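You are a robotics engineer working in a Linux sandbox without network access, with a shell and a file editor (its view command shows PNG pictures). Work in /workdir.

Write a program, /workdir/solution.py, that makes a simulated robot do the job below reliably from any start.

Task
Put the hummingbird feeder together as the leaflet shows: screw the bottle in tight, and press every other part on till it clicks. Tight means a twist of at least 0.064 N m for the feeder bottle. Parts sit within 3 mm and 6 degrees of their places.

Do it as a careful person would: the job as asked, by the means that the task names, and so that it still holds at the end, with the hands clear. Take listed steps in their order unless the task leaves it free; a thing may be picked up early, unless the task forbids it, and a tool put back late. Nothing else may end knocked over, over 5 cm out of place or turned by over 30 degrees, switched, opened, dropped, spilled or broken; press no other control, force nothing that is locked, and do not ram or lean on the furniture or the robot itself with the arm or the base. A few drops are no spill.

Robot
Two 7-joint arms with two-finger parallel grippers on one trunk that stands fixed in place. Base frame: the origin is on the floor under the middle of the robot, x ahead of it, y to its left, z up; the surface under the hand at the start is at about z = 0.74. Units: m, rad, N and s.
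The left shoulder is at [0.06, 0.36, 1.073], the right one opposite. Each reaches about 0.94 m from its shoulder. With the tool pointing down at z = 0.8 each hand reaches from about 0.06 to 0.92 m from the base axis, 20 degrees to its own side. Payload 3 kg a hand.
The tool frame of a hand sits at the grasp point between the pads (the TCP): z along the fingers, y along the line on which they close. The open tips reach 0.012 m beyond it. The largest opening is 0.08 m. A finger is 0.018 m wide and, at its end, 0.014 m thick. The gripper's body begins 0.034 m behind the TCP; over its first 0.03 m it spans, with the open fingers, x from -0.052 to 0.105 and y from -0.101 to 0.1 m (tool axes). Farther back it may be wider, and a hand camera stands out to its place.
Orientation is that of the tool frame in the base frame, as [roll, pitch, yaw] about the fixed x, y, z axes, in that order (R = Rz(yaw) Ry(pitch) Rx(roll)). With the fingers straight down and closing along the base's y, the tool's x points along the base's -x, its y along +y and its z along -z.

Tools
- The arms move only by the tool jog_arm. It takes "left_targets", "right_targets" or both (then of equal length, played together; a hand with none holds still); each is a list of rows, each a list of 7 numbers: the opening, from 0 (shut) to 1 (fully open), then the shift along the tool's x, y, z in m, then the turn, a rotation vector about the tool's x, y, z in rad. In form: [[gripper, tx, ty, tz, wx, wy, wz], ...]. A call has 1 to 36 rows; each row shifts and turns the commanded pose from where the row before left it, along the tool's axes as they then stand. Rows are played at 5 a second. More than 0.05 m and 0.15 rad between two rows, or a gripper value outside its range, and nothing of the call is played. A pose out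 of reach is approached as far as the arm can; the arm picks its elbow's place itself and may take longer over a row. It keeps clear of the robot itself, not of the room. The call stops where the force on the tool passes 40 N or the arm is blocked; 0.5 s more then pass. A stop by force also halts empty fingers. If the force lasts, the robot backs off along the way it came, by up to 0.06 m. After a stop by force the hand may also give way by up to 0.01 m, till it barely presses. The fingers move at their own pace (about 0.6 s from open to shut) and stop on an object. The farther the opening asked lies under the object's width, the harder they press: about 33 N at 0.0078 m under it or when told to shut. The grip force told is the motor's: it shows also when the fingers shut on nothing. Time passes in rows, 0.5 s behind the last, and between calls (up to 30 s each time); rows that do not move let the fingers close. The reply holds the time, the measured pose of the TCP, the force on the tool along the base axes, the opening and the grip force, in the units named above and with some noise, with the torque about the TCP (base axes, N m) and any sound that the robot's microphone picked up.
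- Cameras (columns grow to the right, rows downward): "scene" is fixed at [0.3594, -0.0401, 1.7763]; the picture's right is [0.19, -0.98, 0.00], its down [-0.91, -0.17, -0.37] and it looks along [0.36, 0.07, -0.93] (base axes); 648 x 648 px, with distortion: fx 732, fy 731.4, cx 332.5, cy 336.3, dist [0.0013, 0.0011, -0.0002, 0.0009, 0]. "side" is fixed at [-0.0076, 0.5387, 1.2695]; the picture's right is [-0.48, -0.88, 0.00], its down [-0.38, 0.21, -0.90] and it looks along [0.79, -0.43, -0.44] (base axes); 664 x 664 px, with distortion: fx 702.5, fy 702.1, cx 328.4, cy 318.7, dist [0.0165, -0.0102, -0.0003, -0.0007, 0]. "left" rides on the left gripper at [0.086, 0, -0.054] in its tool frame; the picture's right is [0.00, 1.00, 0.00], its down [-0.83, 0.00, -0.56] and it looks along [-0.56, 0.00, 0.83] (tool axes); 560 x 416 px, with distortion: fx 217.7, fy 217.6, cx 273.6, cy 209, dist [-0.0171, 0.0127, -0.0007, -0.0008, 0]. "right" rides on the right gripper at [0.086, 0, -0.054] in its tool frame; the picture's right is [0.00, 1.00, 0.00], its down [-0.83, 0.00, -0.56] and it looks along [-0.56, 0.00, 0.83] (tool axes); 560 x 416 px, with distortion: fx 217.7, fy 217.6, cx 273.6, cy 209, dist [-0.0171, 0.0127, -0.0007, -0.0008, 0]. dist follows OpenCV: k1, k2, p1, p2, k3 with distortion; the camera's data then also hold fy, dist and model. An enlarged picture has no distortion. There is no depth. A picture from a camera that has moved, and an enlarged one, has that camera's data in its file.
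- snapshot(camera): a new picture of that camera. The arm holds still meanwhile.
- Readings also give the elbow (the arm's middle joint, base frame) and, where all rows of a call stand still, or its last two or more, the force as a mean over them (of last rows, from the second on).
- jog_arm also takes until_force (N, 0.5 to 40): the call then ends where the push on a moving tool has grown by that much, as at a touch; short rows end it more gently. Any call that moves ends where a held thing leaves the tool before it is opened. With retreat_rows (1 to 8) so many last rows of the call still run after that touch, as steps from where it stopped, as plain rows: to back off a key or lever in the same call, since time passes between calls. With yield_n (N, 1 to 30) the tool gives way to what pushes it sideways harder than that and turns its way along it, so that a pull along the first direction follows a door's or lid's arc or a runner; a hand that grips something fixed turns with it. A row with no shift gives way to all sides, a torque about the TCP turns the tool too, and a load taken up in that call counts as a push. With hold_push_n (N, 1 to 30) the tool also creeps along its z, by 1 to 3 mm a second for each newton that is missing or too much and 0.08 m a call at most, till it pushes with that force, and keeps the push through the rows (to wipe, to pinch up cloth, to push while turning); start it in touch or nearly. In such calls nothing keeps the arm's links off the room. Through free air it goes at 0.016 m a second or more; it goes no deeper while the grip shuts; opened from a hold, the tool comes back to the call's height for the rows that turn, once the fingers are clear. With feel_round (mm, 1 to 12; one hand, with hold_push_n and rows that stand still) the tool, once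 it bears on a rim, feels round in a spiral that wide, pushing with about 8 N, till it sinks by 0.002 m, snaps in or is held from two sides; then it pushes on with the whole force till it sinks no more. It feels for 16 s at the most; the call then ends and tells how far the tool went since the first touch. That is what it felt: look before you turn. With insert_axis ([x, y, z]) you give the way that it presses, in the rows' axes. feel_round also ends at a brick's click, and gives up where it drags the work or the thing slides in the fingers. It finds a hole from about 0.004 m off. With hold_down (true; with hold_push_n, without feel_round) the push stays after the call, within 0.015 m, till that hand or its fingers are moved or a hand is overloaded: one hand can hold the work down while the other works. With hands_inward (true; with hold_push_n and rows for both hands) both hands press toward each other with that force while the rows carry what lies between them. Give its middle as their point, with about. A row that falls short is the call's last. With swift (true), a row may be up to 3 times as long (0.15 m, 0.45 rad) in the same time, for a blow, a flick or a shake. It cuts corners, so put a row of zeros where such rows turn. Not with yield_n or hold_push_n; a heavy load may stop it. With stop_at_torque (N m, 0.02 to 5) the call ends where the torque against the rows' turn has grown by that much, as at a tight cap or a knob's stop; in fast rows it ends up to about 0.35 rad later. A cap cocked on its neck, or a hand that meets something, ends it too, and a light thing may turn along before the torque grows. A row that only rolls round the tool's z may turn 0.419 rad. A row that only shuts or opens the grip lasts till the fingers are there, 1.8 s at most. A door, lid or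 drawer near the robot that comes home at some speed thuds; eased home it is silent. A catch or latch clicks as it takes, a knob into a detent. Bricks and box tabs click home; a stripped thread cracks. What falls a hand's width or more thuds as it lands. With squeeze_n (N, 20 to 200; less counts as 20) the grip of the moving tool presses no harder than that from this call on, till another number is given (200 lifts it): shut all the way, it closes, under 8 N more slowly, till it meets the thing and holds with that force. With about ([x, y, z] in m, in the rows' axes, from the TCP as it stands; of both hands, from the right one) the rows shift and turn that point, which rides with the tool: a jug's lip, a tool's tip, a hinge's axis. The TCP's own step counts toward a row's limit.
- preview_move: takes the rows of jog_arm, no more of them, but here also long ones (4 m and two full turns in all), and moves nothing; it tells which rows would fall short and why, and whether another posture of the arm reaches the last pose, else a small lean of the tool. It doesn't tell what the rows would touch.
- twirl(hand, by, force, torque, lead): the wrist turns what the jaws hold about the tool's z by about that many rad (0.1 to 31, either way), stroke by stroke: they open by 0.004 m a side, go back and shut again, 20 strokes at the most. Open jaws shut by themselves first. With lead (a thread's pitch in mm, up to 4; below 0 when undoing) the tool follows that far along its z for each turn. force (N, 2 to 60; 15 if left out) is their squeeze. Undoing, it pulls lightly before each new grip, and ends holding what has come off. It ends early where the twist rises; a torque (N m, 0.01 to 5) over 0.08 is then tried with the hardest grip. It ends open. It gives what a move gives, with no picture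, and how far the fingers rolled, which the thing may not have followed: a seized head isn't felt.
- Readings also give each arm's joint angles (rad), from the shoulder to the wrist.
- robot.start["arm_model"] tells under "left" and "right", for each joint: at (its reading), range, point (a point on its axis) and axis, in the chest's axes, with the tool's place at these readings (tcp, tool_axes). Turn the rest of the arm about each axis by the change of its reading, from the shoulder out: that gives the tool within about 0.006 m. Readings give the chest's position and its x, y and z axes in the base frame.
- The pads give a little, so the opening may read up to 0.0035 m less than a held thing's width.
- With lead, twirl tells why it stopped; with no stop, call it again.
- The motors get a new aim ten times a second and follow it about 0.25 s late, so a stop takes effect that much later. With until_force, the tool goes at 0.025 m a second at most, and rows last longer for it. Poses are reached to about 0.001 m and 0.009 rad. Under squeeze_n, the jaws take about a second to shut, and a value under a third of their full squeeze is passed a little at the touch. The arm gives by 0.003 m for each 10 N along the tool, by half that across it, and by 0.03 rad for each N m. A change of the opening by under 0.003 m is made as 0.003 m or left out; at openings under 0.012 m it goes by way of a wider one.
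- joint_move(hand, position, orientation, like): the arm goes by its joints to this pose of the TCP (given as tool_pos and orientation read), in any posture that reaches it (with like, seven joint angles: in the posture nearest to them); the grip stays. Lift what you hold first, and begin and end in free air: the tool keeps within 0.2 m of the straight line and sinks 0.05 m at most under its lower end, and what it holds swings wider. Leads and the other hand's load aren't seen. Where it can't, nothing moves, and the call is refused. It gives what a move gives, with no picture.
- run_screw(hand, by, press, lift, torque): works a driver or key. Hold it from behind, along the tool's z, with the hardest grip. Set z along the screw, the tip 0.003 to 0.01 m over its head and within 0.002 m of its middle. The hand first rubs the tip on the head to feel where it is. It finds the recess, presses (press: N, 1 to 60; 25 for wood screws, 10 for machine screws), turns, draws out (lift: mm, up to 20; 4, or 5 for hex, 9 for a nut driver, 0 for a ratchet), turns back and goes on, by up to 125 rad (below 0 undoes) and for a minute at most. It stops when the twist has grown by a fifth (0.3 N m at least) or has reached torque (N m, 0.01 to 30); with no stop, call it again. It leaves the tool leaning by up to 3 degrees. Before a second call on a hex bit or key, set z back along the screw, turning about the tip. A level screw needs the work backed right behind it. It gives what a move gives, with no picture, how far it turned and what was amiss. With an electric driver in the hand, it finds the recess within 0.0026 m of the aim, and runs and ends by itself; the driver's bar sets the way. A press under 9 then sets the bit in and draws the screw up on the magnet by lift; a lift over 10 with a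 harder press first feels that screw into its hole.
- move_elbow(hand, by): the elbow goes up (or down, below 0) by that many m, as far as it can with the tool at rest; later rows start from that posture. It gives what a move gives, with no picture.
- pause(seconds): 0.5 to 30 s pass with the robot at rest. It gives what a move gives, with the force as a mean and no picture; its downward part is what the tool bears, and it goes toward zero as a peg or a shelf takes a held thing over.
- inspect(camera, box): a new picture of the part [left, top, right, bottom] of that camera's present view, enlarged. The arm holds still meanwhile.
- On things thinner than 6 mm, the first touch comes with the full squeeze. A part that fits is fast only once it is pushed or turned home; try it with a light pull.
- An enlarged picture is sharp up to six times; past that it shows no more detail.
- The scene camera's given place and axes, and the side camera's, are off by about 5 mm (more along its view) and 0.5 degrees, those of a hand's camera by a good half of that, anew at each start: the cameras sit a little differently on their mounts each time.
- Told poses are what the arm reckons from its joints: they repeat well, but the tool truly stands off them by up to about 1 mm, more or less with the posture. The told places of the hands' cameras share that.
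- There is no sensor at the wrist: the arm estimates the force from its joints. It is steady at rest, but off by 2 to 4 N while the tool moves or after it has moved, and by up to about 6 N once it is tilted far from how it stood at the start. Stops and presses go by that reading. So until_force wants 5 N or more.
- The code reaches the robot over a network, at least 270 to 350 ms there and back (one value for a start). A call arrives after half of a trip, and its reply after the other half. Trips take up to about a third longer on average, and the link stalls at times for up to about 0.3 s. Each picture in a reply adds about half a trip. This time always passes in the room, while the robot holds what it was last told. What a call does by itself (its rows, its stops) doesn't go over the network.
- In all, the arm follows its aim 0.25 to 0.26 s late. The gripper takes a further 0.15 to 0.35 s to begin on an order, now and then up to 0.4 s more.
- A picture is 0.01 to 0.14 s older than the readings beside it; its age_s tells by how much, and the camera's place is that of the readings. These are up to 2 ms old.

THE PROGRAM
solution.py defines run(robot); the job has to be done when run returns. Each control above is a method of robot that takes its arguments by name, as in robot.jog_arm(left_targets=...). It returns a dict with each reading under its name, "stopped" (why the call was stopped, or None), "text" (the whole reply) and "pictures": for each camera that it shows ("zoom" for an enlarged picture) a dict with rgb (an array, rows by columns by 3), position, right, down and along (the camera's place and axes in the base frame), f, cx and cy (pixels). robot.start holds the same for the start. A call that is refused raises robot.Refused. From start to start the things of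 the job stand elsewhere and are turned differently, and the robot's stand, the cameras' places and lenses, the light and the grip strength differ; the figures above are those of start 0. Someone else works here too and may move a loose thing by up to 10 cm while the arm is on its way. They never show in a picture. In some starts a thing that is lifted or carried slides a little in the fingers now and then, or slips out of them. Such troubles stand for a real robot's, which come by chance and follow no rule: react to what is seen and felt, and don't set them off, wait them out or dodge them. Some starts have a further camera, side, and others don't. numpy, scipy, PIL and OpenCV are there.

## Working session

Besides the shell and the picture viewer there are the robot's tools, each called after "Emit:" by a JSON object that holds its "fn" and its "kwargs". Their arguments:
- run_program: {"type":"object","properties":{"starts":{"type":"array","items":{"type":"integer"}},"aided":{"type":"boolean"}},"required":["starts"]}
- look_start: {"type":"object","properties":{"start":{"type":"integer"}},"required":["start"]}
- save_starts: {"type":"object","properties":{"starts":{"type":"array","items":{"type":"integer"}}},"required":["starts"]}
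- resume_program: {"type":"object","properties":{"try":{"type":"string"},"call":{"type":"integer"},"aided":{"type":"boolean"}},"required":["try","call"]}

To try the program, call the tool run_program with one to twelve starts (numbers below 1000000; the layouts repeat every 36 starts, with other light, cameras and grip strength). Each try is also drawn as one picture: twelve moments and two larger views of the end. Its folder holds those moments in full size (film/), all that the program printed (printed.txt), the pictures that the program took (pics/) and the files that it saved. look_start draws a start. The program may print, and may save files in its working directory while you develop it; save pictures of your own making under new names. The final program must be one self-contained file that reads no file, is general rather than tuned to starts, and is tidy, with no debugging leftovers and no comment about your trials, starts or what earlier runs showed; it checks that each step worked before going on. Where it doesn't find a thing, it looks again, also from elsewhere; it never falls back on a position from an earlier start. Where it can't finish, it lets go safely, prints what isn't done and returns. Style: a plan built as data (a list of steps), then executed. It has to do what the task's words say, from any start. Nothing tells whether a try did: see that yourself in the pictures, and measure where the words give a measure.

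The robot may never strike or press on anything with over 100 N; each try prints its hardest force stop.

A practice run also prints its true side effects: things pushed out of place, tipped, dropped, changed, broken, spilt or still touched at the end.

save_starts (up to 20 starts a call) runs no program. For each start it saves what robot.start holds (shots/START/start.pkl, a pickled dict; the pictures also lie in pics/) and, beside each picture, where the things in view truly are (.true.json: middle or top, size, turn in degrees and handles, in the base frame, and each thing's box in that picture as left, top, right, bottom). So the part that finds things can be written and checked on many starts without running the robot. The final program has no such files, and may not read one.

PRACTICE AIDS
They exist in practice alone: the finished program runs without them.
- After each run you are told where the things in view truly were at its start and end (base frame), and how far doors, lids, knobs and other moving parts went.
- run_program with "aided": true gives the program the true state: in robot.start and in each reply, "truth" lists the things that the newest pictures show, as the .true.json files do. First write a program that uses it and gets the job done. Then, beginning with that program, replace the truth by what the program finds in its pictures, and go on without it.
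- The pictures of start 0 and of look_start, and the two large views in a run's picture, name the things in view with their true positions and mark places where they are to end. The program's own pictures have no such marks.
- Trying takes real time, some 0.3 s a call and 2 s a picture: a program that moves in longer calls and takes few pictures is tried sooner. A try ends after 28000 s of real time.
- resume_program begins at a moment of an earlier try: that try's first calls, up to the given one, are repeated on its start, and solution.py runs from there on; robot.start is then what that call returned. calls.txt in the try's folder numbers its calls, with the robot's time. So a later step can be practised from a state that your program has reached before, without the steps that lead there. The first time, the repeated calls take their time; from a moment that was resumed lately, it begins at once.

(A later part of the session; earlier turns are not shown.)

```bash
cd /workdir && cat build.sh && wc -l src/*.py dev/trace.py && cat src/a_shapes.py src/b_vision.py
```

```text
#!/bin/bash
cd /workdir; cat src/*.py > solution.py; [ "$1" = dev ] && cat dev/trace.py >> solution.py; python3 -m pyflakes solution.py 2>/dev/null; python3 -c "import solution"; wc -l solution.py
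  164 src/a_shapes.py
  392 src/b_vision.py
  118 src/c_arm.py
  146 src/d_bench.py
  283 src/e_hands.py
  274 src/f_job.py
   65 dev/trace.py
 1442 total
"""Puts the hummingbird feeder together in the leaflet's order.

The hand cameras find the parts by colour and measure them by their outlines. The job is a list of
steps (make_plan) that run() carries out one by one; a step that fails is tried again after a new look.
Poses are 4 x 4 matrices in the base frame, in metres.
"""
from dataclasses import dataclass

import cv2
import numpy as np
from scipy.spatial.transform import Rotation

TABLE = 0.74
QUARTER = np.pi / 2
UP = np.array([0.0, 0.0, 1.0])


class Setback(Exception):
    """Something did not go as meant; the step can be tried again."""


# ---------------------------------------------------------------- geometry

def pose(place=(0, 0, 0), turn=(0, 0, 0)):
    matrix = np.eye(4)
    matrix[:3, :3] = Rotation.from_rotvec(turn).as_matrix()
    matrix[:3, 3] = place
    return matrix


def upright(xy, yaw=0.0, z=TABLE):
    return pose((xy[0], xy[1], z), (0, 0, yaw))


def shifted(frame, shift):
    return pose(shift) @ frame


def apply(frame, points):
    return np.asarray(points) @ frame[:3, :3].T + frame[:3, 3]


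def heading(vector):
    return np.arctan2(vector[1], vector[0])


def length(vector):
    return np.linalg.norm(vector, axis=-1)


def slant(frame):
    """The angle between the z axis of a frame and the vertical."""
    return np.arccos(np.clip(frame[2, 2], -1, 1))


def wrap(angle, period=2 * np.pi):
    return (angle + period / 2) % period - period / 2


def polar(radius, angle, z=0.0):
    return np.array([radius * np.cos(angle), radius * np.sin(angle), z])


def lathe(profile, sides=48, at=(0, 0, 0)):
    """The corners of a convex round body, from its (radius, height) pairs in mm."""
    angles = np.arange(sides) * 2 * np.pi / sides
    return np.array([polar(r, a, z) + at for r, z in profile for a in angles]) / 1000


def box(xs, ys, zs):
    return np.array([(x, y, z) for x in xs for y in ys for z in zs], float)


def hoop(radius, tube, z, sides):
    ball = [(tube * np.cos(a), tube * np.sin(a)) for a in np.radians([-75, -45, -15, 15, 45, 75])]
    knots = [lathe(ball, 12, polar(radius, k * 2 * np.pi / sides, z)) for k in range(sides)]
    return [np.vstack((knots[k - 1], knots[k])) for k in range(sides)]


# ---------------------------------------------------------------- the parts

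@dataclass(frozen=True, eq=False)
class Kind:
    """A kind of part as convex pieces. Its frame has z along its axis, from its foot."""
    name: str
    count: int
    colour: str
    radius: float       # of its footprint
    height: float
    waist: float        # its width where it is gripped
    ledge: float        # how far over its foot the fingertips stay
    fold: int           # how often its look repeats round its axis
    outline: tuple      # pieces whose edges show
    filling: tuple = ()  # pieces that only hide edges

    @property
    def period(self):
        return 2 * np.pi / self.fold


SEAT_RADIUS = 0.0505    # of the circle on which the cover's four pegs stand

DISH = Kind('dish', 1, 'red', 0.101, 0.042, 0.036, 0.018, 4,
            (lathe([(67.8, 0), (70, 24.3)], 96), *hoop(97.06, 3.3, 12.35, 24),
             *(apply(pose(turn=(0, 0, (k + 0.5) * QUARTER)), box((66, 97), (-3.6, 3.6), (9.3, 15.3)) / 1000)
               for k in range(4))),
            (lathe([(18, 0), (18, 42)]),))
COVER = Kind('cover', 1, 'red', 0.074, 0.025, 0.044, 0.0125, 4,
             (lathe([(73.6, 0), (74, 10.25)], 96),),
             (lathe([(22, 0), (22, 25)]),
              *(lathe([(5, 0), (5, 20)], 12, polar(SEAT_RADIUS * 1000, k * QUARTER)) for k in range(4))))
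FLOWER = Kind('flower', 4, 'white', 0.0165, 0.0185, 0.0316, 0.002, 5,
              (*(lathe([(8.71, 3), (8.71, 11.15)], 24, polar(7.82, k * 2 * np.pi / 5)) for k in range(5)),
               lathe([(5.58, 5), (5.58, 17.5), (4.3, 18.8)], 24)),
              (lathe([(9, 0), (9, 10)], 24),))
GUARD = Kind('bee guard', 4, 'yellow', 0.009, 0.0165, 0.018, 0.002, 6,
             (lathe([(9, 0), (9, 9.2)]),),
             (lathe([(8.3, 9), (7, 13), (4, 15.8), (1, 16.7)], 24),))
CAP = Kind('hanger cap', 1, 'red', 0.019, 0.04, 0.0378, 0.003, 2,
           (lathe([(18.9, 0), (18.9, 17.3)]),),
           (lathe([(16, 17.3), (11, 22), (11, 35), (5, 41)], 24),))
PEG = Kind('draining peg', 1, 'tan', 0.04, 0.042, 0.019, 0.017, 1,
           (lathe([(39.9, 0), (39.9, 11.9), (37.5, 14.3)], 96), lathe([(9.5, 10), (9.5, 37.9), (7, 42)], 24)))
BOTTLE = Kind('bottle', 1, 'blue', 0.028, 0.153, 0.056, 0.115, 1,
              (lathe([(13.5, 0), (13.5, 32.8)]),
               lathe([(13.5, 32.8), (27.6, 54), (27.6, 136.5), (23.7, 140.4)]),
               lathe([(7.8, 140), (7.8, 152.5)], 24)))
KINDS = (DISH, COVER, FLOWER, GUARD, CAP, PEG, BOTTLE)


def lying(xy, neck):
    """The pose of the bottle lying with its middle over xy and its neck toward that heading."""
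    middle = upright(xy, neck, TABLE + BOTTLE.radius) @ pose(turn=(0, -QUARTER, 0))
    return middle @ pose((0, 0, -BOTTLE.height / 2))


@dataclass(eq=False)
class Thing:
    kind: Kind
    pose: np.ndarray
    doubt: float = 0.001    # how far its place may be off
    sightings: int = 1

    @property
    def middle(self):
        return apply(self.pose, (0, 0, self.kind.height / 2))

    @property
    def xy(self):
        return self.middle[:2]

    @property
    def yaw(self):
        return heading(self.pose[:, 0])

    @property
    def lies(self):
        return slant(self.pose) > 0.8

    def moved(self, frame):
        return Thing(self.kind, frame @ self.pose)

    def pieces(self):
        return [apply(self.pose, piece) for piece in self.kind.outline + self.kind.filling]


# ---------------------------------------------------------------- pictures

CELL = 0.0025           # maps of the table: rows run along x, columns along y
CORNER = np.array([0.0, -1.05])
GRID = np.stack(np.meshgrid(np.arange(500), np.arange(780), indexing='ij'), -1) * CELL + CORNER


def cells(points):
    """Where points lie in a map, as an index."""
    index = np.rint((np.asarray(points)[..., :2] - CORNER) / CELL).astype(int)
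    return np.clip(index[..., 0], 0, GRID.shape[0] - 1), np.clip(index[..., 1], 0, GRID.shape[1] - 1)


def disc(radius):
    reach = int(round(radius / CELL))
    return cv2.getStructuringElement(cv2.MORPH_ELLIPSE, (2 * reach + 1, 2 * reach + 1))


def fill_hull(canvas, corners, value):
    corners = np.rint(np.clip(corners, -3e4, 3e4) * 16).astype(np.int32)
    cv2.fillConvexPoly(canvas, cv2.convexHull(corners), value, cv2.LINE_8, 4)


def sample(image, pixels):
    spots = pixels.astype(np.float32).reshape(len(pixels), -1, 2)
    values = cv2.remap(image, spots[..., 0], spots[..., 1], cv2.INTER_LINEAR, borderMode=cv2.BORDER_REPLICATE)
    return values.reshape(*pixels.shape[:-1], 3)


def ramp(x, low, high):
    return np.clip((x - low) / (high - low), 0, 1)


def tint(rgb):
    """Red over green, blue over green and brightness, as logarithms."""
    rgb = rgb + np.float32(8)
    return np.log(np.stack((rgb[..., 0] / rgb[..., 1], rgb[..., 2] / rgb[..., 1], rgb.sum(-1)), -1))


def table_tint(rgb):
    """The commonest pale green of a picture: the table, as this camera shows it in this light."""
    tints = tint(cv2.blur(rgb.astype(np.float32), (5, 5))).reshape(-1, 3)
    tints = tints[(tints[:, 2] > 4.8) & (tints[:, 0] < -0.05) & (tints[:, 1] < -0.15)]
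    middle = np.array([-0.14, -0.3])
    for spread in (0.2, 0.1, 0.06, 0.04):
        alike = tints[length(tints[:, :2] - middle) < spread]
        middle = np.median(alike[:, :2], 0)
    return np.median(alike, 0)


def against_table(rgb, table):
    """The tints of a picture, taken against the table's as the light changes slowly across it."""
    tints = tint(rgb) - table.astype(np.float32)
    coarse = cv2.resize(tints, None, fx=0.25, fy=0.25, interpolation=cv2.INTER_AREA)
    usable = cv2.resize(rgb, coarse.shape[1::-1], interpolation=cv2.INTER_AREA)[..., ::2].max(-1) < 235
    drift = np.zeros_like(coarse)
    for _ in range(5):
        alike = (usable & np.all(np.abs(coarse - drift) < (0.06, 0.1, 0.5), -1))[..., None].astype(np.float32)
        blurred = cv2.GaussianBlur(np.dstack((coarse * alike, alike)), (0, 0), 5)
        drift = np.clip(blurred[..., :3] / (blurred[..., 3:] + 0.003), (-0.15, -0.25, -0.5), (0.15, 0.25, 0.3))
    return tints - cv2.resize(drift.astype(np.float32), rgb.shape[1::-1])


COLOURS = {             # how well a tint, taken against the table's, matches: 0 to 1
    'table': lambda r, b, light: ramp(-abs(r), -0.12, -0.07) * ramp(-abs(b), -0.22, -0.12) * ramp(light, -1, -0.7),
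    'red': lambda r, b, light: ramp(r, 0.5, 0.9) * ramp(r + b, -0.2, 0.2),
    'white': lambda r, b, light: ramp(r, 0.04, 0.11) * ramp(-r, -0.7, -0.45) * ramp(b, 0.03, 0.1)
    * ramp(light, -0.8, -0.4),
    'yellow': lambda r, b, light: ramp(-b, 0.6, 1.0) * ramp(r, 0.05, 0.15) * ramp(-r, -1, -0.8),
    'tan': lambda r, b, light: ramp(r, 0.1, 0.2) * ramp(-r, -0.9, -0.7) * ramp(-b, -0.08, 0.04) * ramp(b, -1, -0.8),
    'blue': lambda r, b, light: ramp(b - r, 0.1, 0.26) * ramp(-r, -0.06, 0) * ramp(light, -1.4, -1),
}


def finger_pieces(gap):
    """The fingers as convex pieces in the tool frame."""
    pieces = []
    for side in (-1, 1):
        inner = side * gap / 2
        knuckle = box((-0.0095, 0.0095), (inner, inner + side * 0.017), (-0.007,))
        pieces.append(np.vstack((knuckle, box((-0.009, 0.009), (inner, inner + side * 0.014), (0.012,)))))
        pieces.append(np.vstack((knuckle, box((-0.011, 0.011), (inner, inner + side * 0.028), (-0.034,)))))
    return pieces


@dataclass
class Eye:
    """A hand camera: its pose in the tool frame, and how it shows the table."""
    mount: np.ndarray
    table: np.ndarray


class View:
    """A picture of a hand camera."""

    def __init__(self, picture, eye, tool, gap, load=None):
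        self.eye, self.tool = eye, tool
        self.rgb = cv2.GaussianBlur(picture['rgb'].astype(np.float32), (0, 0), 0.7)
        self.tints = against_table(self.rgb, eye.table)
        self.size = np.array(self.rgb.shape[1::-1])
        self.focal = np.array([picture['f'], picture.get('fy', picture['f'])])
        self.centre = np.array([picture['cx'], picture['cy']])
        self.distortion = picture.get('dist', (0, 0, 0, 0))[:4]
        hand = np.zeros(self.rgb.shape[:2], np.uint8)
        palm = box((-0.03, 0.03), (-0.1, 0.1), (-0.034, -0.05))
        for piece in [palm, *finger_pieces(gap), *(load.pieces() if load else ())]:
            fill_hull(hand, self.project(apply(tool, piece)), 1)
        self.clear = cv2.distanceTransform(1 - hand, cv2.DIST_L2, 3) > self.focal[0] * 0.02

    @property
    def origin(self):
        return apply(self.tool, self.eye.mount[:3, 3])

    def project(self, points, mount=None):
        camera = self.tool @ (self.eye.mount if mount is None else mount)
        local = (points - camera[:3, 3]) @ camera[:3, :3]
        x, y = np.moveaxis(np.clip(local[..., :2] / np.maximum(local[..., 2:], 1e-4), -4, 4), -1, 0)
        k1, k2, p1, p2 = self.distortion
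        r2 = x * x + y * y
        gain = 1 + k1 * r2 + k2 * r2 * r2
        bent = (x * gain + 2 * p1 * x * y + p2 * (r2 + 2 * x * x), y * gain + 2 * p2 * x * y + p1 * (r2 + 2 * y * y))
        return np.stack(bent, -1) * self.focal + self.centre

    def shows(self, pixels, past_hand=True):
        index = np.rint(np.clip(pixels, 0, self.size - 1)).astype(int)
        inside = np.all((pixels > 2) & (pixels < self.size - 3), -1)
        return inside & self.clear[index[..., 1], index[..., 0]] if past_hand else inside

    def match(self, colour, pixels):
        return COLOURS[colour](*np.moveaxis(sample(self.tints, pixels), -1, 0))

    def share(self, colour, points):
        """How much of these points has that colour; nan if most are out of sight."""
        pixels = self.project(points)
        seen = self.shows(pixels)
        return self.match(colour, pixels)[seen].mean() if seen.mean() > 0.3 else np.nan

    def on_level(self, point, z):
        """Where the line of sight through a point passes the height z."""
        ray = point - self.origin
        return self.origin + ray * (z - self.origin[2]) / ray[2]


# ---------------------------------------------------------------- measuring a part by its outline

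def outline_samples(view, kind, frame, held):
    """Points of the part (in its own frame) on its outline in this view, their pixels and outward normals."""
    hidden = np.zeros(view.rgb.shape[:2], np.uint8)
    drawn = [view.project(apply(frame, piece)) for piece in kind.outline + kind.filling]
    step = np.clip(np.ptp(np.vstack(drawn), axis=0).max() / 40, 1.5, 8)
    found = []
    for corners in drawn:
        fill_hull(hidden, corners, 1)
    for piece, corners in zip(kind.outline, drawn):
        ring = cv2.convexHull(corners.astype(np.float32), returnPoints=False)[:, 0]
        sides = corners[np.roll(ring, -1)] - corners[ring]
        marks = np.r_[0, np.cumsum(length(sides))]
        along = np.arange(step / 2, marks[-1], max(step, marks[-1] / 600))
        side = np.searchsorted(marks, along, 'right') - 1
        part = ((along - marks[side]) / length(sides[side]))[:, None]
        points = piece[ring[side]] * (1 - part) + piece[np.roll(ring, -1)[side]] * part
        found.append(np.c_[points, sides[side, ::-1] * (1, -1) / length(sides[side])[:, None]])
    points, normals = np.hsplit(np.vstack(found), [3])
    pixels = view.project(apply(frame, points))
    outside = pixels + 2.5 * normals
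    keep = view.shows(outside, not held)
    column, row = np.rint(outside[keep]).astype(int).T
    keep[keep] = hidden[row, column] == 0
    return points[keep], pixels[keep], normals[keep]


def find_edges(view, kind, frame, search, held):
    """Looks along the outline's normals for where the part's colour ends."""
    points, pixels, normals = outline_samples(view, kind, frame, held)
    if len(points) < 8:
        return None
    scale = view.focal[0] / length(apply(frame, points) - view.origin)
    reach, width = int(search * np.median(scale)) + 2, 3 if np.median(scale) < 5000 else 5
    steps = np.arange(-reach - width, reach + width + 1)
    lines = pixels[:, None] + steps[None, :, None] * normals[:, None]
    total = np.c_[np.zeros(len(lines)), np.cumsum(view.match(kind.colour, lines), 1)]
    at = np.arange(width, len(steps) - width)
    drop = (total[:, at] - total[:, at - width] - total[:, at + width + 1] + total[:, at + 1]) / width
    best = np.argmax(drop - 0.15 * np.abs(steps[at]) / reach, 1)
    rows = np.arange(len(best))
    window = sample(view.rgb, lines[rows[:, None], at[best, None] + np.arange(-width, width + 1)])
    contrast = window[:, :1] - window[:, -1:]
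    inner = ((window - window[:, -1:]) * contrast).sum(2) / ((contrast ** 2).sum(2) + 1e-6)
    offset = steps[at[best]] - width + np.clip(inner, 0, 1).sum(1) - 0.5
    sharp = drop[rows, best] > 0.55
    edges = pixels + offset[:, None] * normals
    return dict(view=view, points=points[sharp], edges=edges[sharp], normals=normals[sharp], scale=scale[sharp],
                tried=len(points))


ON_TABLE = (0.01, 0.01, 0.0003, 0.002, 0.002, 0.3)
CAMERA_PLAY = (0.003, 0.003, 0.004, 0.006, 0.006, 0.006)


def fit(views, thing, play=ON_TABLE, axes=None, search=0.006, held=False, calibrate=False):
    """Fits a part's pose to its outline in some views and returns it with the share of the outline that agrees.

    play is how far the pose may be off: three shifts and three turns about its middle, in the given axes.
    With calibrate, the camera's mount is fitted too and comes as a third value.
    """
    pivot = pose(thing.middle)
    pivot[:3, :3] = np.eye(3) if axes is None else axes
    rest = np.linalg.inv(pivot) @ thing.pose
    spread = np.r_[play, CAMERA_PLAY if calibrate else []]
    guess = np.zeros(len(spread))
    no_spin = np.eye(3) - np.outer(rest[:3, 2], rest[:3, 2]) * (thing.kind not in (DISH, FLOWER))

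    def unpack(x):
        mount = views[0].eye.mount
        return pivot @ pose(x[:3], no_spin @ x[3:6]) @ rest, mount @ pose(x[6:9], x[9:]) if calibrate else mount

    def misses(x, found):
        frame, mount = unpack(x)
        return np.concatenate([((e['view'].project(apply(frame, e['points']), mount) - e['edges'])
                                * e['normals']).sum(1) / e['scale'] for e in found])

    support = 0.0
    for width in np.geomspace(search, 0.001, 6):
        frame, mount = unpack(guess)
        found = []
        for view in views:
            seen_at = view.tool @ view.eye.mount @ np.linalg.inv(view.tool @ mount) @ frame
            found.append(find_edges(view, thing.kind, seen_at, width, held))
        if any(e is None or len(e['points']) < 6 for e in found):
            support = 0.0
            break
        scale = np.concatenate([e['scale'] for e in found])
        weight = np.concatenate([np.full(len(e['scale']), min(1, 60 / len(e['scale']))) for e in found])
        noise = 0.0002 + 0.3 / scale
        for _ in range(2):
            miss = misses(guess, found)
            slope = np.array([misses(guess + 1e-5 * unit, found) - miss for unit in np.eye(len(guess))]) / 1e-5
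            trust = weight / noise ** 2 / (1 + (miss / (0.3 * width + 0.3 / scale)) ** 2)
            guess = guess - np.linalg.solve((slope * trust) @ slope.T + np.diag(spread ** -2),
                                            slope @ (trust * miss) + guess * spread ** -2)
        support = np.sum(np.abs(misses(guess, found)) < 0.0006 + 1 / scale) / sum(e['tried'] for e in found)
    frame, mount = unpack(guess)
    return (frame, support, mount) if calibrate else (frame, support)


MARKS = {               # the points of a part that tell how it is turned: spokes, peg holes, ribs and ring
    DISH: [polar(r, (k + 0.5) * QUARTER + a, 0.013) for k in range(4) for r in (0.08, 0.084, 0.088)
           for a in (-0.04, 0, 0.04)],
    COVER: [polar(SEAT_RADIUS, k * QUARTER, 0.019) + polar(0.0028 * (j > 0), j * np.pi / 4)
            for k in range(4) for j in range(9)],
    GUARD: [polar(0.008 * np.cos(a), k * np.pi / 3, 0.0085 + 0.008 * np.sin(a)) for k in range(6)
            for a in (0.5, 0.7, 0.9, 1.1)],
    CAP: [(0.0087 * np.cos(a), 0, 0.03 + 0.0087 * np.sin(a)) for a in np.linspace(-0.8, np.pi + 0.8, 20)],
}


def turn_to_marks(view, kind, frame):
    """Turns a part's frame about its axis till its marks lie where the picture has them."""
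    if kind not in MARKS:
        return frame
    phases = np.linspace(-np.pi, np.pi, 120, endpoint=False)
    turned = [frame @ pose(turn=(0, 0, phase / kind.fold)) for phase in phases]
    pixels = view.project(np.array([apply(option, MARKS[kind]) for option in turned]))
    seen = view.shows(pixels)
    score = np.log(sample(view.rgb, pixels)[..., 0] + 8)
    if kind is COVER:
        score = score.reshape(len(turned), 4, -1)
        score = np.clip(np.sort(score[..., 1:], -1)[..., 1] - score[..., 0], -0.1, 0.6)
        seen = seen.reshape(len(turned), 4, -1).all(-1)
    elif kind is not GUARD:
        score = view.match('red' if kind is DISH else 'yellow', pixels)
    score = (score * seen).sum(1) / np.maximum(seen.sum(1), seen.shape[1] / 3)
    crest = np.maximum(score - 0.7 * score.max() - 0.3 * np.median(score), 0)
    crest *= np.cos(phases - phases[np.argmax(score)]) > 0.3
    return frame @ pose(turn=(0, 0, np.angle(crest @ np.exp(1j * phases)) / kind.fold))


def measure(view, thing, search=0.006):
    """The pose of a part that lies about where it is thought to, and how well that fits the picture."""
    kind, starts = thing.kind, [thing.pose]
    if kind is FLOWER:
        starts = [thing.pose @ pose(turn=(0, 0, k * kind.period / 3)) for k in (0, -1, 1)]
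    if kind is DISH:
        starts = [turn_to_marks(view, kind, thing.pose)]
    frame, support = max((fit([view], Thing(kind, start), search=search) for start in starts),
                         key=lambda result: result[1])
    return frame if kind is DISH else turn_to_marks(view, kind, frame), support


# ---------------------------------------------------------------- finding parts

PATTERNS = {            # rings round a part's middle: inner and outer radius, least and most of its colour
    DISH: ((0.0, 0.065, 0.45, 1), (0.095, 0.1, 0.55, 1), (0.108, 0.12, 0, 0.3)),
    COVER: ((0.025, 0.072, 0.75, 1), (0.08, 0.1, 0, 0.25)),
    PEG: ((0.0, 0.038, 0.55, 1), (0.048, 0.06, 0, 0.25)),
    CAP: ((0.0, 0.018, 0.6, 1), (0.029, 0.04, 0, 0.3)),
    FLOWER: ((0.0, 0.014, 0.55, 1), (0.025, 0.036, 0, 0.2)),
    GUARD: ((0.0, 0.008, 0.45, 1), (0.018, 0.028, 0, 0.2)),
}


def largest_patch(mask):
    _, labels, stats, _ = cv2.connectedComponentsWithStats(mask.astype(np.uint8))
    return labels == 1 + np.argmax(np.r_[stats[1:, cv2.CC_STAT_AREA], 0])


def convex_patch(mask):
    hull = np.zeros(mask.shape, np.uint8)
    if mask.any():
        fill_hull(hull, np.argwhere(mask)[:, ::-1], 1)
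    return hull > 0


def room_inside(mask):
    """For each cell, how far it is to the rim of the mask."""
    return cv2.distanceTransform(mask.astype(np.uint8), cv2.DIST_L2, 5) * CELL


class Sight:
    """What a wide view shows, laid out as a map of the table."""
    LEVEL = TABLE + 0.009

    def __init__(self, view):
        self.view = view
        pixels = view.project(np.dstack((GRID, np.full(GRID.shape[:2], self.LEVEL))))
        self.obliquity = length(GRID - view.origin[:2]) / (view.origin[2] - TABLE)
        self.seen = view.shows(pixels) & (self.obliquity < 2.2)
        tints = np.moveaxis(sample(view.tints, pixels), -1, 0)
        self.layers = {name: colour(*tints) * self.seen for name, colour in COLOURS.items()}
        self.bare = self.layers['table'] > 0.5

    def band(self, colour, inner, outer):
        """The share of a colour in a ring round each cell, and the share of that ring that is in sight."""
        ring = (length(np.moveaxis(np.indices(disc(outer).shape), 0, -1) - len(disc(outer)) // 2) * CELL)
        ring = ((ring >= inner) & (ring <= outer)).astype(np.float32)
        seen, coloured = (cv2.filter2D(x.astype(np.float32), -1, ring / ring.sum())
                          for x in (self.seen, self.layers[colour]))
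        return np.clip(coloured / np.maximum(seen, 0.05), 0, 1), seen

    def peaks(self, kind):
        """Where the colours lie as they do round a part of this kind."""
        small = kind.radius < 0.03
        good, score = self.obliquity < 1.5, 0
        for inner, outer, least, most in PATTERNS[kind]:
            share, seen = self.band(kind.colour, inner, outer)
            good &= (share >= least) & (share <= most) & (seen > (0.75 if small else 0.4))
            score = score + (share if least else -share)
        good &= self.band('table', inner, outer)[0] > 0.3
        if kind is GUARD:
            good &= self.band('red', 0, 0.02)[0] < 0.15
        if small:
            _, labels, stats, _ = cv2.connectedComponentsWithStats((self.layers[kind.colour] > 0.4).astype(np.uint8))
            spans = np.r_[0, stats[1:, 2:4].max(1)] * CELL
            good &= (cv2.dilate(spans[labels], disc(0.005)) < 0.09) | (kind is CAP)
        score = cv2.GaussianBlur(score, (0, 0), 1)
        good &= score >= cv2.dilate(score, disc(min(kind.radius, 0.02)))
        return GRID[good][np.argsort(-score[good])]

    def bottles(self):
        """For each patch that may be the lying bottle, some poses to try."""
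        blue = cv2.morphologyEx((self.layers['blue'] > 0.5).astype(np.uint8), cv2.MORPH_CLOSE, disc(0.008))
        count, labels = cv2.connectedComponents(cv2.morphologyEx(blue, cv2.MORPH_OPEN, disc(0.008)))
        for label in range(1, count):
            patch = GRID[labels == label]
            if 0.003 < len(patch) * CELL ** 2 < 0.025:
                middle = self.view.on_level(np.r_[patch.mean(0), self.LEVEL], TABLE + BOTTLE.radius)
                axis = heading(np.linalg.eigh(np.cov(patch.T))[1][:, 1])
                yield [Thing(BOTTLE, lying(middle + polar(0.012, axis + end), axis + end + skew))
                       for end in (0, np.pi) for skew in (0, -0.2, 0.2)]

    def lacks(self, thing):
        """Whether the table shows bare where this thing should be."""
        spot = length(GRID - thing.xy) < 0.6 * thing.kind.radius + thing.doubt + 0.004
        return self.bare[spot].mean() > 0.8 and self.layers[thing.kind.colour][spot].mean() < 0.02

    def things(self, kinds=KINDS):
        """The parts that this view shows on the table, the larger first."""
        found = []
        for kind in sorted(kinds, key=lambda k: -k.radius):
            guesses = self.bottles() if kind is BOTTLE else ([Thing(kind, upright(xy))] for xy in self.peaks(kind))
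            for options in guesses:
                if any(length(options[0].xy - other.xy) < other.kind.radius for other in found):
                    continue
                frame, support = options[0].pose, 1
                if kind not in (FLOWER, GUARD):
                    fits = [measure(self.view, option, 0.016 if kind is BOTTLE else 0.006) for option in options]
                    frame, support = max(fits, key=lambda result: result[1])
                if support > 0.45:
                    found.append(Thing(kind, frame, 0.025 * length(frame[:3, 3] - self.view.origin)))
        return found
```

```bash
cd /workdir && cat src/c_arm.py src/d_bench.py
```

```text
# ---------------------------------------------------------------- the arms

WIDEST = 0.08
DOWNWARD = pose(turn=(0, np.pi, 0))


def hand_pose(place, yaw=0.0, lean=(0, 0)):
    """The tool pointing down, turned by yaw (at 0 its camera faces ahead), then swung toward lean, by its length."""
    return pose(place, (lean[1], -lean[0], 0)) @ pose(turn=(0, 0, yaw)) @ DOWNWARD


def hand_yaw(tool):
    return np.arctan2(-tool[..., 1, 0] - tool[..., 0, 1], tool[..., 1, 1] - tool[..., 0, 0])


def hand_lean(tool):
    return polar(np.pi - slant(tool), heading(tool[:, 2]))[:2]


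class Arm:
    """One arm with its gripper and camera. What it holds is its load, posed in the tool frame."""

    def __init__(self, robot, name):
        self.robot, self.name = robot, name
        self.side = 1 if name == 'left' else -1
        self.shoulder = np.add(robot.start['chest position'], robot.start['arm_model'][name]['point'][1])
        self.rest = hand_pose((0.36, 0.42 * self.side, 1.05))
        self.read(robot.start)
        self.opening, self.load, self.calibrated, self.clicked = WIDEST, None, False, False
        picture = robot.start['pictures'][name]
        camera = pose(picture['position'])
        camera[:3, :3] = Rotation.from_matrix(np.c_[picture['right'], picture['down'], picture['along']]).as_matrix()
        self.eye = Eye(np.linalg.inv(self.tool) @ camera, table_tint(picture['rgb']))

    def read(self, reply):
        turn = Rotation.from_euler('xyz', reply[f'{self.name}_orientation']).as_rotvec()
        self.tool = pose(reply[f'{self.name}_tool_pos'], turn)
        self.gap, self.push = reply[f'{self.name}_finger_gap'], reply[f'{self.name}_ft_force'][2]
        return reply

    def bearing(self, places):
        return heading(np.moveaxis(places[..., :2] - self.shoulder[:2], -1, 0))

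    def spin(self, tools):
        """How far the wrist is turned from the middle of its range."""
        return wrap(hand_yaw(tools) - self.bearing(tools[..., :3, 3]) + self.side * np.pi / 4)

    def strain(self, tools):
        """0 for an easy pose, more toward the ends of the arm's reach and the wrist's turn, inf beyond them."""
        axis = tools[..., :3, 2]
        to_shoulder = self.shoulder - tools[..., :3, 3] + 0.207 * axis
        along = np.sum(to_shoulder * axis, -1)
        stretch = np.hypot(length(to_shoulder - along[..., None] * axis) - 0.088, along)
        spin = np.abs(self.spin(tools))
        strain = ramp(stretch, 0.62, 0.705) ** 2 + 0.4 * ramp(spin, 1.0, 2.6) ** 2
        return np.where((stretch < 0.705) & (stretch > 0.26) & (spin < 2.6), strain, np.inf)

    def rows(self, stations, step=0.04, start=None):
        """Rows for jog_arm that lead through these poses, turning the way that the wrist can."""
        poses = [self.tool if start is None else start]
        for end in stations:
            begin = poses[-1]
            turn = self.spin(end) - self.spin(begin) + wrap(self.bearing(end[:3, 3]) - self.bearing(begin[:3, 3]))
            shift, swing = end[:3, 3] - begin[:3, 3], hand_lean(end) - hand_lean(begin)
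            count = int(max(length(shift) / step, np.hypot(turn, length(swing)) / 0.115)) + 1
            poses += [hand_pose(begin[:3, 3] + shift * t, hand_yaw(begin) + turn * t, hand_lean(begin) + swing * t)
                      for t in np.arange(1, count + 1) / count]
        steps = [np.linalg.inv(a) @ b for a, b in zip(poses, poses[1:])]
        return [(*s[:3, 3], *Rotation.from_matrix(s[:3, :3]).as_rotvec()) for s in steps]

    def targets(self, rows):
        return {f'{self.name}_targets': [[self.opening / WIDEST, *map(float, row)] for row in rows]}

    def jog(self, rows=(), rest=0, **options):
        """Plays rows, then that many that stand still, and returns the last reply."""
        rows = [*rows, *[(0,) * 6] * rest]
        for first in range(0, len(rows), 36):
            reply = self.read(self.robot.jog_arm(**self.targets(rows[first:first + 36]), **options))
            self.clicked |= any(word in reply['text'].partition('heard')[2] for word in ('snap', 'click'))
            if self.load and self.gap < self.load.kind.waist - 0.008:
                name, self.load = self.load.kind.name, None
                raise Setback(f'the {name} slipped out of the fingers')
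            if reply['stopped']:
                break
        return reply

    def move(self, *stations, step=0.04, **options):
        stopped = self.jog(self.rows(stations, step), rest=2, **options)['stopped']
        if stopped:
            raise Setback(f'the {self.name} arm {stopped}')

    def reaches(self, *stations):
        """Whether the robot finds that the arm can follow this way."""
        rows = self.rows(stations)
        stride = -(-len(rows) // 36)
        joined = []
        for first in range(0, len(rows), stride):
            step = np.linalg.multi_dot([np.eye(4), *(pose(row[:3], row[3:]) for row in rows[first:first + stride])])
            joined.append((*step[:3, 3], *Rotation.from_matrix(step[:3, :3]).as_rotvec()))
        try:
            return 'every row is in reach' in self.robot.preview_move(**self.targets(joined))['text']
        except self.robot.Refused:
            return False

    def set_fingers(self, opening):
        self.opening = min(opening, WIDEST)
        self.jog(rest=1)

    def touch(self, goal, beyond=0.004):
        """Goes toward a pose, and a little lower, till something is felt. Returns how far over it that was."""
        stopped = self.jog(self.rows([shifted(goal, -beyond * UP)], 0.002), rest=2, until_force=6)['stopped']
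        return self.tool[2, 3] - goal[2, 3] if stopped else None

    def look(self):
        reply = self.read(self.robot.snapshot(camera=self.name))
        return View(reply['pictures'][self.name], self.eye, self.tool, self.gap, self.load)


# ---------------------------------------------------------------- what is where

PALM = np.vstack((box(np.linspace(-0.035, 0.035, 8), np.linspace(-0.102, 0.102, 21), (-0.034,)),
                  box((-0.035, 0.035), np.linspace(-0.102, 0.102, 11), (-0.06, -0.1)),
                  box(np.linspace(0.065, 0.105, 5), (-0.02, -0.007, 0.007, 0.02), (-0.044,)),
                  box((0.115,), (-0.02, 0, 0.02), (-0.06, -0.08)),
                  lathe([(60, -120), (75, -170), (75, -250)], 16)))
FOREARM = box((0.05, 0.09, 0.13, 0.17), np.linspace(-0.08, 0.08, 7), (-0.07,))


def finger_points(gap):
    return np.array([(x, side * (gap / 2 + share * thick), z) for side in (-1, 1)
                     for z, thick in ((0.012, 0.014), (-0.007, 0.017), (-0.02, 0.023))
                     for x in np.linspace(-0.009, 0.009, 4) for share in np.linspace(0, 1, 4)])


def carried(frames, points):
    """The points as each of many frames holds them."""
    return np.einsum('nij,pj->npi', frames[:, :3, :3], points) + frames[:, None, :3, 3]


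def relief(things):
    """A map of how high the things stand."""
    heights = np.zeros(GRID.shape[:2], np.float32)
    for piece in sorted((piece for thing in things for piece in thing.pieces()), key=lambda p: p[:, 2].max()):
        fill_hull(heights, (piece[:, 1::-1] - CORNER[::-1]) / CELL, float(piece[:, 2].max()))
    return heights


class Bench:
    """What is known of the table: its top, what rises behind it, the loose things and the parts on the dish."""

    def __init__(self):
        self.things, self.fitted = [], []
        self.margin = self.backdrop = self.site = None

    def all(self, kind):
        return sorted((t for t in self.things if t.kind is kind), key=lambda t: -t.sightings)

    def due(self, kind):
        return kind.count - sum(part.kind is kind for part in self.fitted)

    def missing(self, kinds=KINDS):
        return [kind for kind in kinds if len(self.all(kind)) < self.due(kind)]

    def drop(self, thing):
        self.things = [t for t in self.things if t is not thing]

    def standing(self, without=()):
        """All that stands in the way, the parts on the dish too."""
        things = [t for t in self.things if t not in without]
        return things + [part.moved(dish.pose) for dish in self.all(DISH)[:1] if dish in things for part in self.fitted]

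    def chart(self, sights):
        """Maps the table top. What ends it, as seen from the robot, is taken to rise steeply."""
        bare, seen = sum(s.bare * 1 for s in sights), sum(s.seen * 1 for s in sights)
        top = cv2.morphologyEx((bare > 0.45 * seen).astype(np.uint8), cv2.MORPH_OPEN, disc(0.008))
        self.margin = room_inside(convex_patch(largest_patch(top)))
        for sight in sights:
            self.note(sight)
        top |= (room_inside(relief(self.things) == 0) < 0.04) & (bare > 0) | (relief(self.things) > 0)
        top = largest_patch(cv2.morphologyEx(top, cv2.MORPH_CLOSE, disc(0.025))) & (self.margin > 0)
        top = ~largest_patch(~top)
        self.margin = room_inside(top)
        radius, sector = length(GRID), ((heading(np.moveaxis(GRID, -1, 0)) + np.pi) / 0.01).astype(int)
        near, far = np.full((2, sector.max() + 1), np.inf)
        np.minimum.at(near, sector[top], radius[top])
        beyond = ~top & (radius > near[sector] + 0.08)
        np.minimum.at(far, sector[beyond], radius[beyond])
        depth = radius - far[sector]
        self.backdrop = np.where(depth > 0, TABLE + 2 * depth, 0).astype(np.float32)

    def note(self, sight):
        """Takes in what a view shows: things that are new, that have moved or that are gone."""
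        kinds = [kind for kind in KINDS if self.due(kind) and kind is not BOTTLE]
        if self.due(BOTTLE) and all(bottle.lies for bottle in self.all(BOTTLE)):
            kinds.append(BOTTLE)
        self.things = [thing for thing in self.things if not sight.lacks(thing)]
        for new in sight.things(kinds):
            same = [t for t in self.all(new.kind) if length(t.xy - new.xy) < 2 * new.kind.radius + 0.006]
            covered = any(t.kind.radius > new.kind.radius > length(t.xy - new.xy) - t.kind.radius + 0.009
                          for t in self.things)
            if same:
                self.update(same[0], new.pose, new.doubt)
            elif self.margin[cells(new.xy)] > 0.012 and not covered:
                self.things.append(new)

    @staticmethod
    def update(thing, frame, doubt):
        """Gives a thing a newly seen pose, unless the old one was surer and still agrees."""
        new = Thing(thing.kind, frame)
        thing.sightings += 1
        if doubt <= thing.doubt or length(new.xy - thing.xy) > doubt + thing.doubt:
            if thing.kind is DISH:
                frame = upright(new.xy, thing.yaw + wrap(new.yaw - thing.yaw, QUARTER))
            thing.pose, thing.doubt = frame, doubt

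    def risk(self, arm, tools, gap, target=None, without=()):
        """For each tool pose: 0 if the hand is well clear of everything, more if it is close, inf if it would touch."""
        others = np.maximum(relief(self.standing((target, *without))), self.backdrop)
        everything = np.maximum(relief(self.standing(without)), np.maximum(self.backdrop, TABLE))
        wrists = tools[:, :3, 3] - 0.207 * tools[:, :3, 2]
        forearms = np.array([upright(w, arm.bearing(w) + np.pi, w[2]) for w in wrists])
        fingers = carried(tools, finger_points(gap))
        body = np.hstack((carried(tools, PALM), carried(forearms, FOREARM)))
        risk = np.zeros(len(tools))
        for spare, price in ((0.0025, np.inf), (0.0075, 0.6), (0.0125, 0.3), (0.02, 0.15)):
            touches = np.any(fingers[..., 2] < cv2.dilate(others, disc(spare))[cells(fingers)] + 0.0005, 1)
            wider = cv2.dilate(everything, disc(spare + 0.005))
            touches |= np.any(body[..., 2] < wider[cells(body)] + min(0.6 * spare, 0.004), 1)
            risk[touches] += price
        return risk

    def room(self, without=()):
        """For each cell, how far it is to the nearest thing or to the place that is kept for the dish."""
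        free = relief(self.standing(without)) == 0
        if self.site is not None:
            free &= length(GRID - self.site) > DISH.radius + 0.005
        return room_inside(free)


def grips(thing):
    """The tool poses that grip a part."""
    kind = thing.kind
    if thing.lies:
        neck = heading(-thing.pose[:, 2])
        return np.array([hand_pose(apply(thing.pose, (0, 0, along)) + 0.004 * UP, neck + side, polar(tilt, neck)[:2])
                         for along in (0.08, 0.095, 0.118) for side in (0, np.pi)
                         for tilt in np.radians((-30, -20, -10, 0, 10, 20, 30))])
    yaws = np.radians(np.arange(0, 360, 15))
    if kind is FLOWER:
        yaws = thing.yaw + QUARTER + np.arange(10) * kind.period / 2
    if kind is COVER:
        yaws = thing.yaw + np.radians([a + b for a in (45, 135, 225, 315) for b in (-15, 0, 15)])
    return np.array([hand_pose(apply(thing.pose, (0, 0, kind.ledge + 0.012 * np.cos(tilt) + 0.009 * abs(np.sin(tilt)))),
                               yaw, polar(tilt, yaw)[:2])
                     for yaw in yaws for tilt in np.radians((0, -7, 7, -14, 14, -21, 21, -28, -35, -42))])


def upending_grips(frame):
    """The grips on the lying bottle from which the hand can stand it on its neck, which its camera then sees."""
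    neck = heading(-frame[:, 2])
    return np.array([hand_pose(apply(frame, (0, 0, 0.118)) + 0.004 * UP, neck + np.pi, polar(tilt, neck)[:2])
                     for tilt in np.radians((30, 25, 20))])
```

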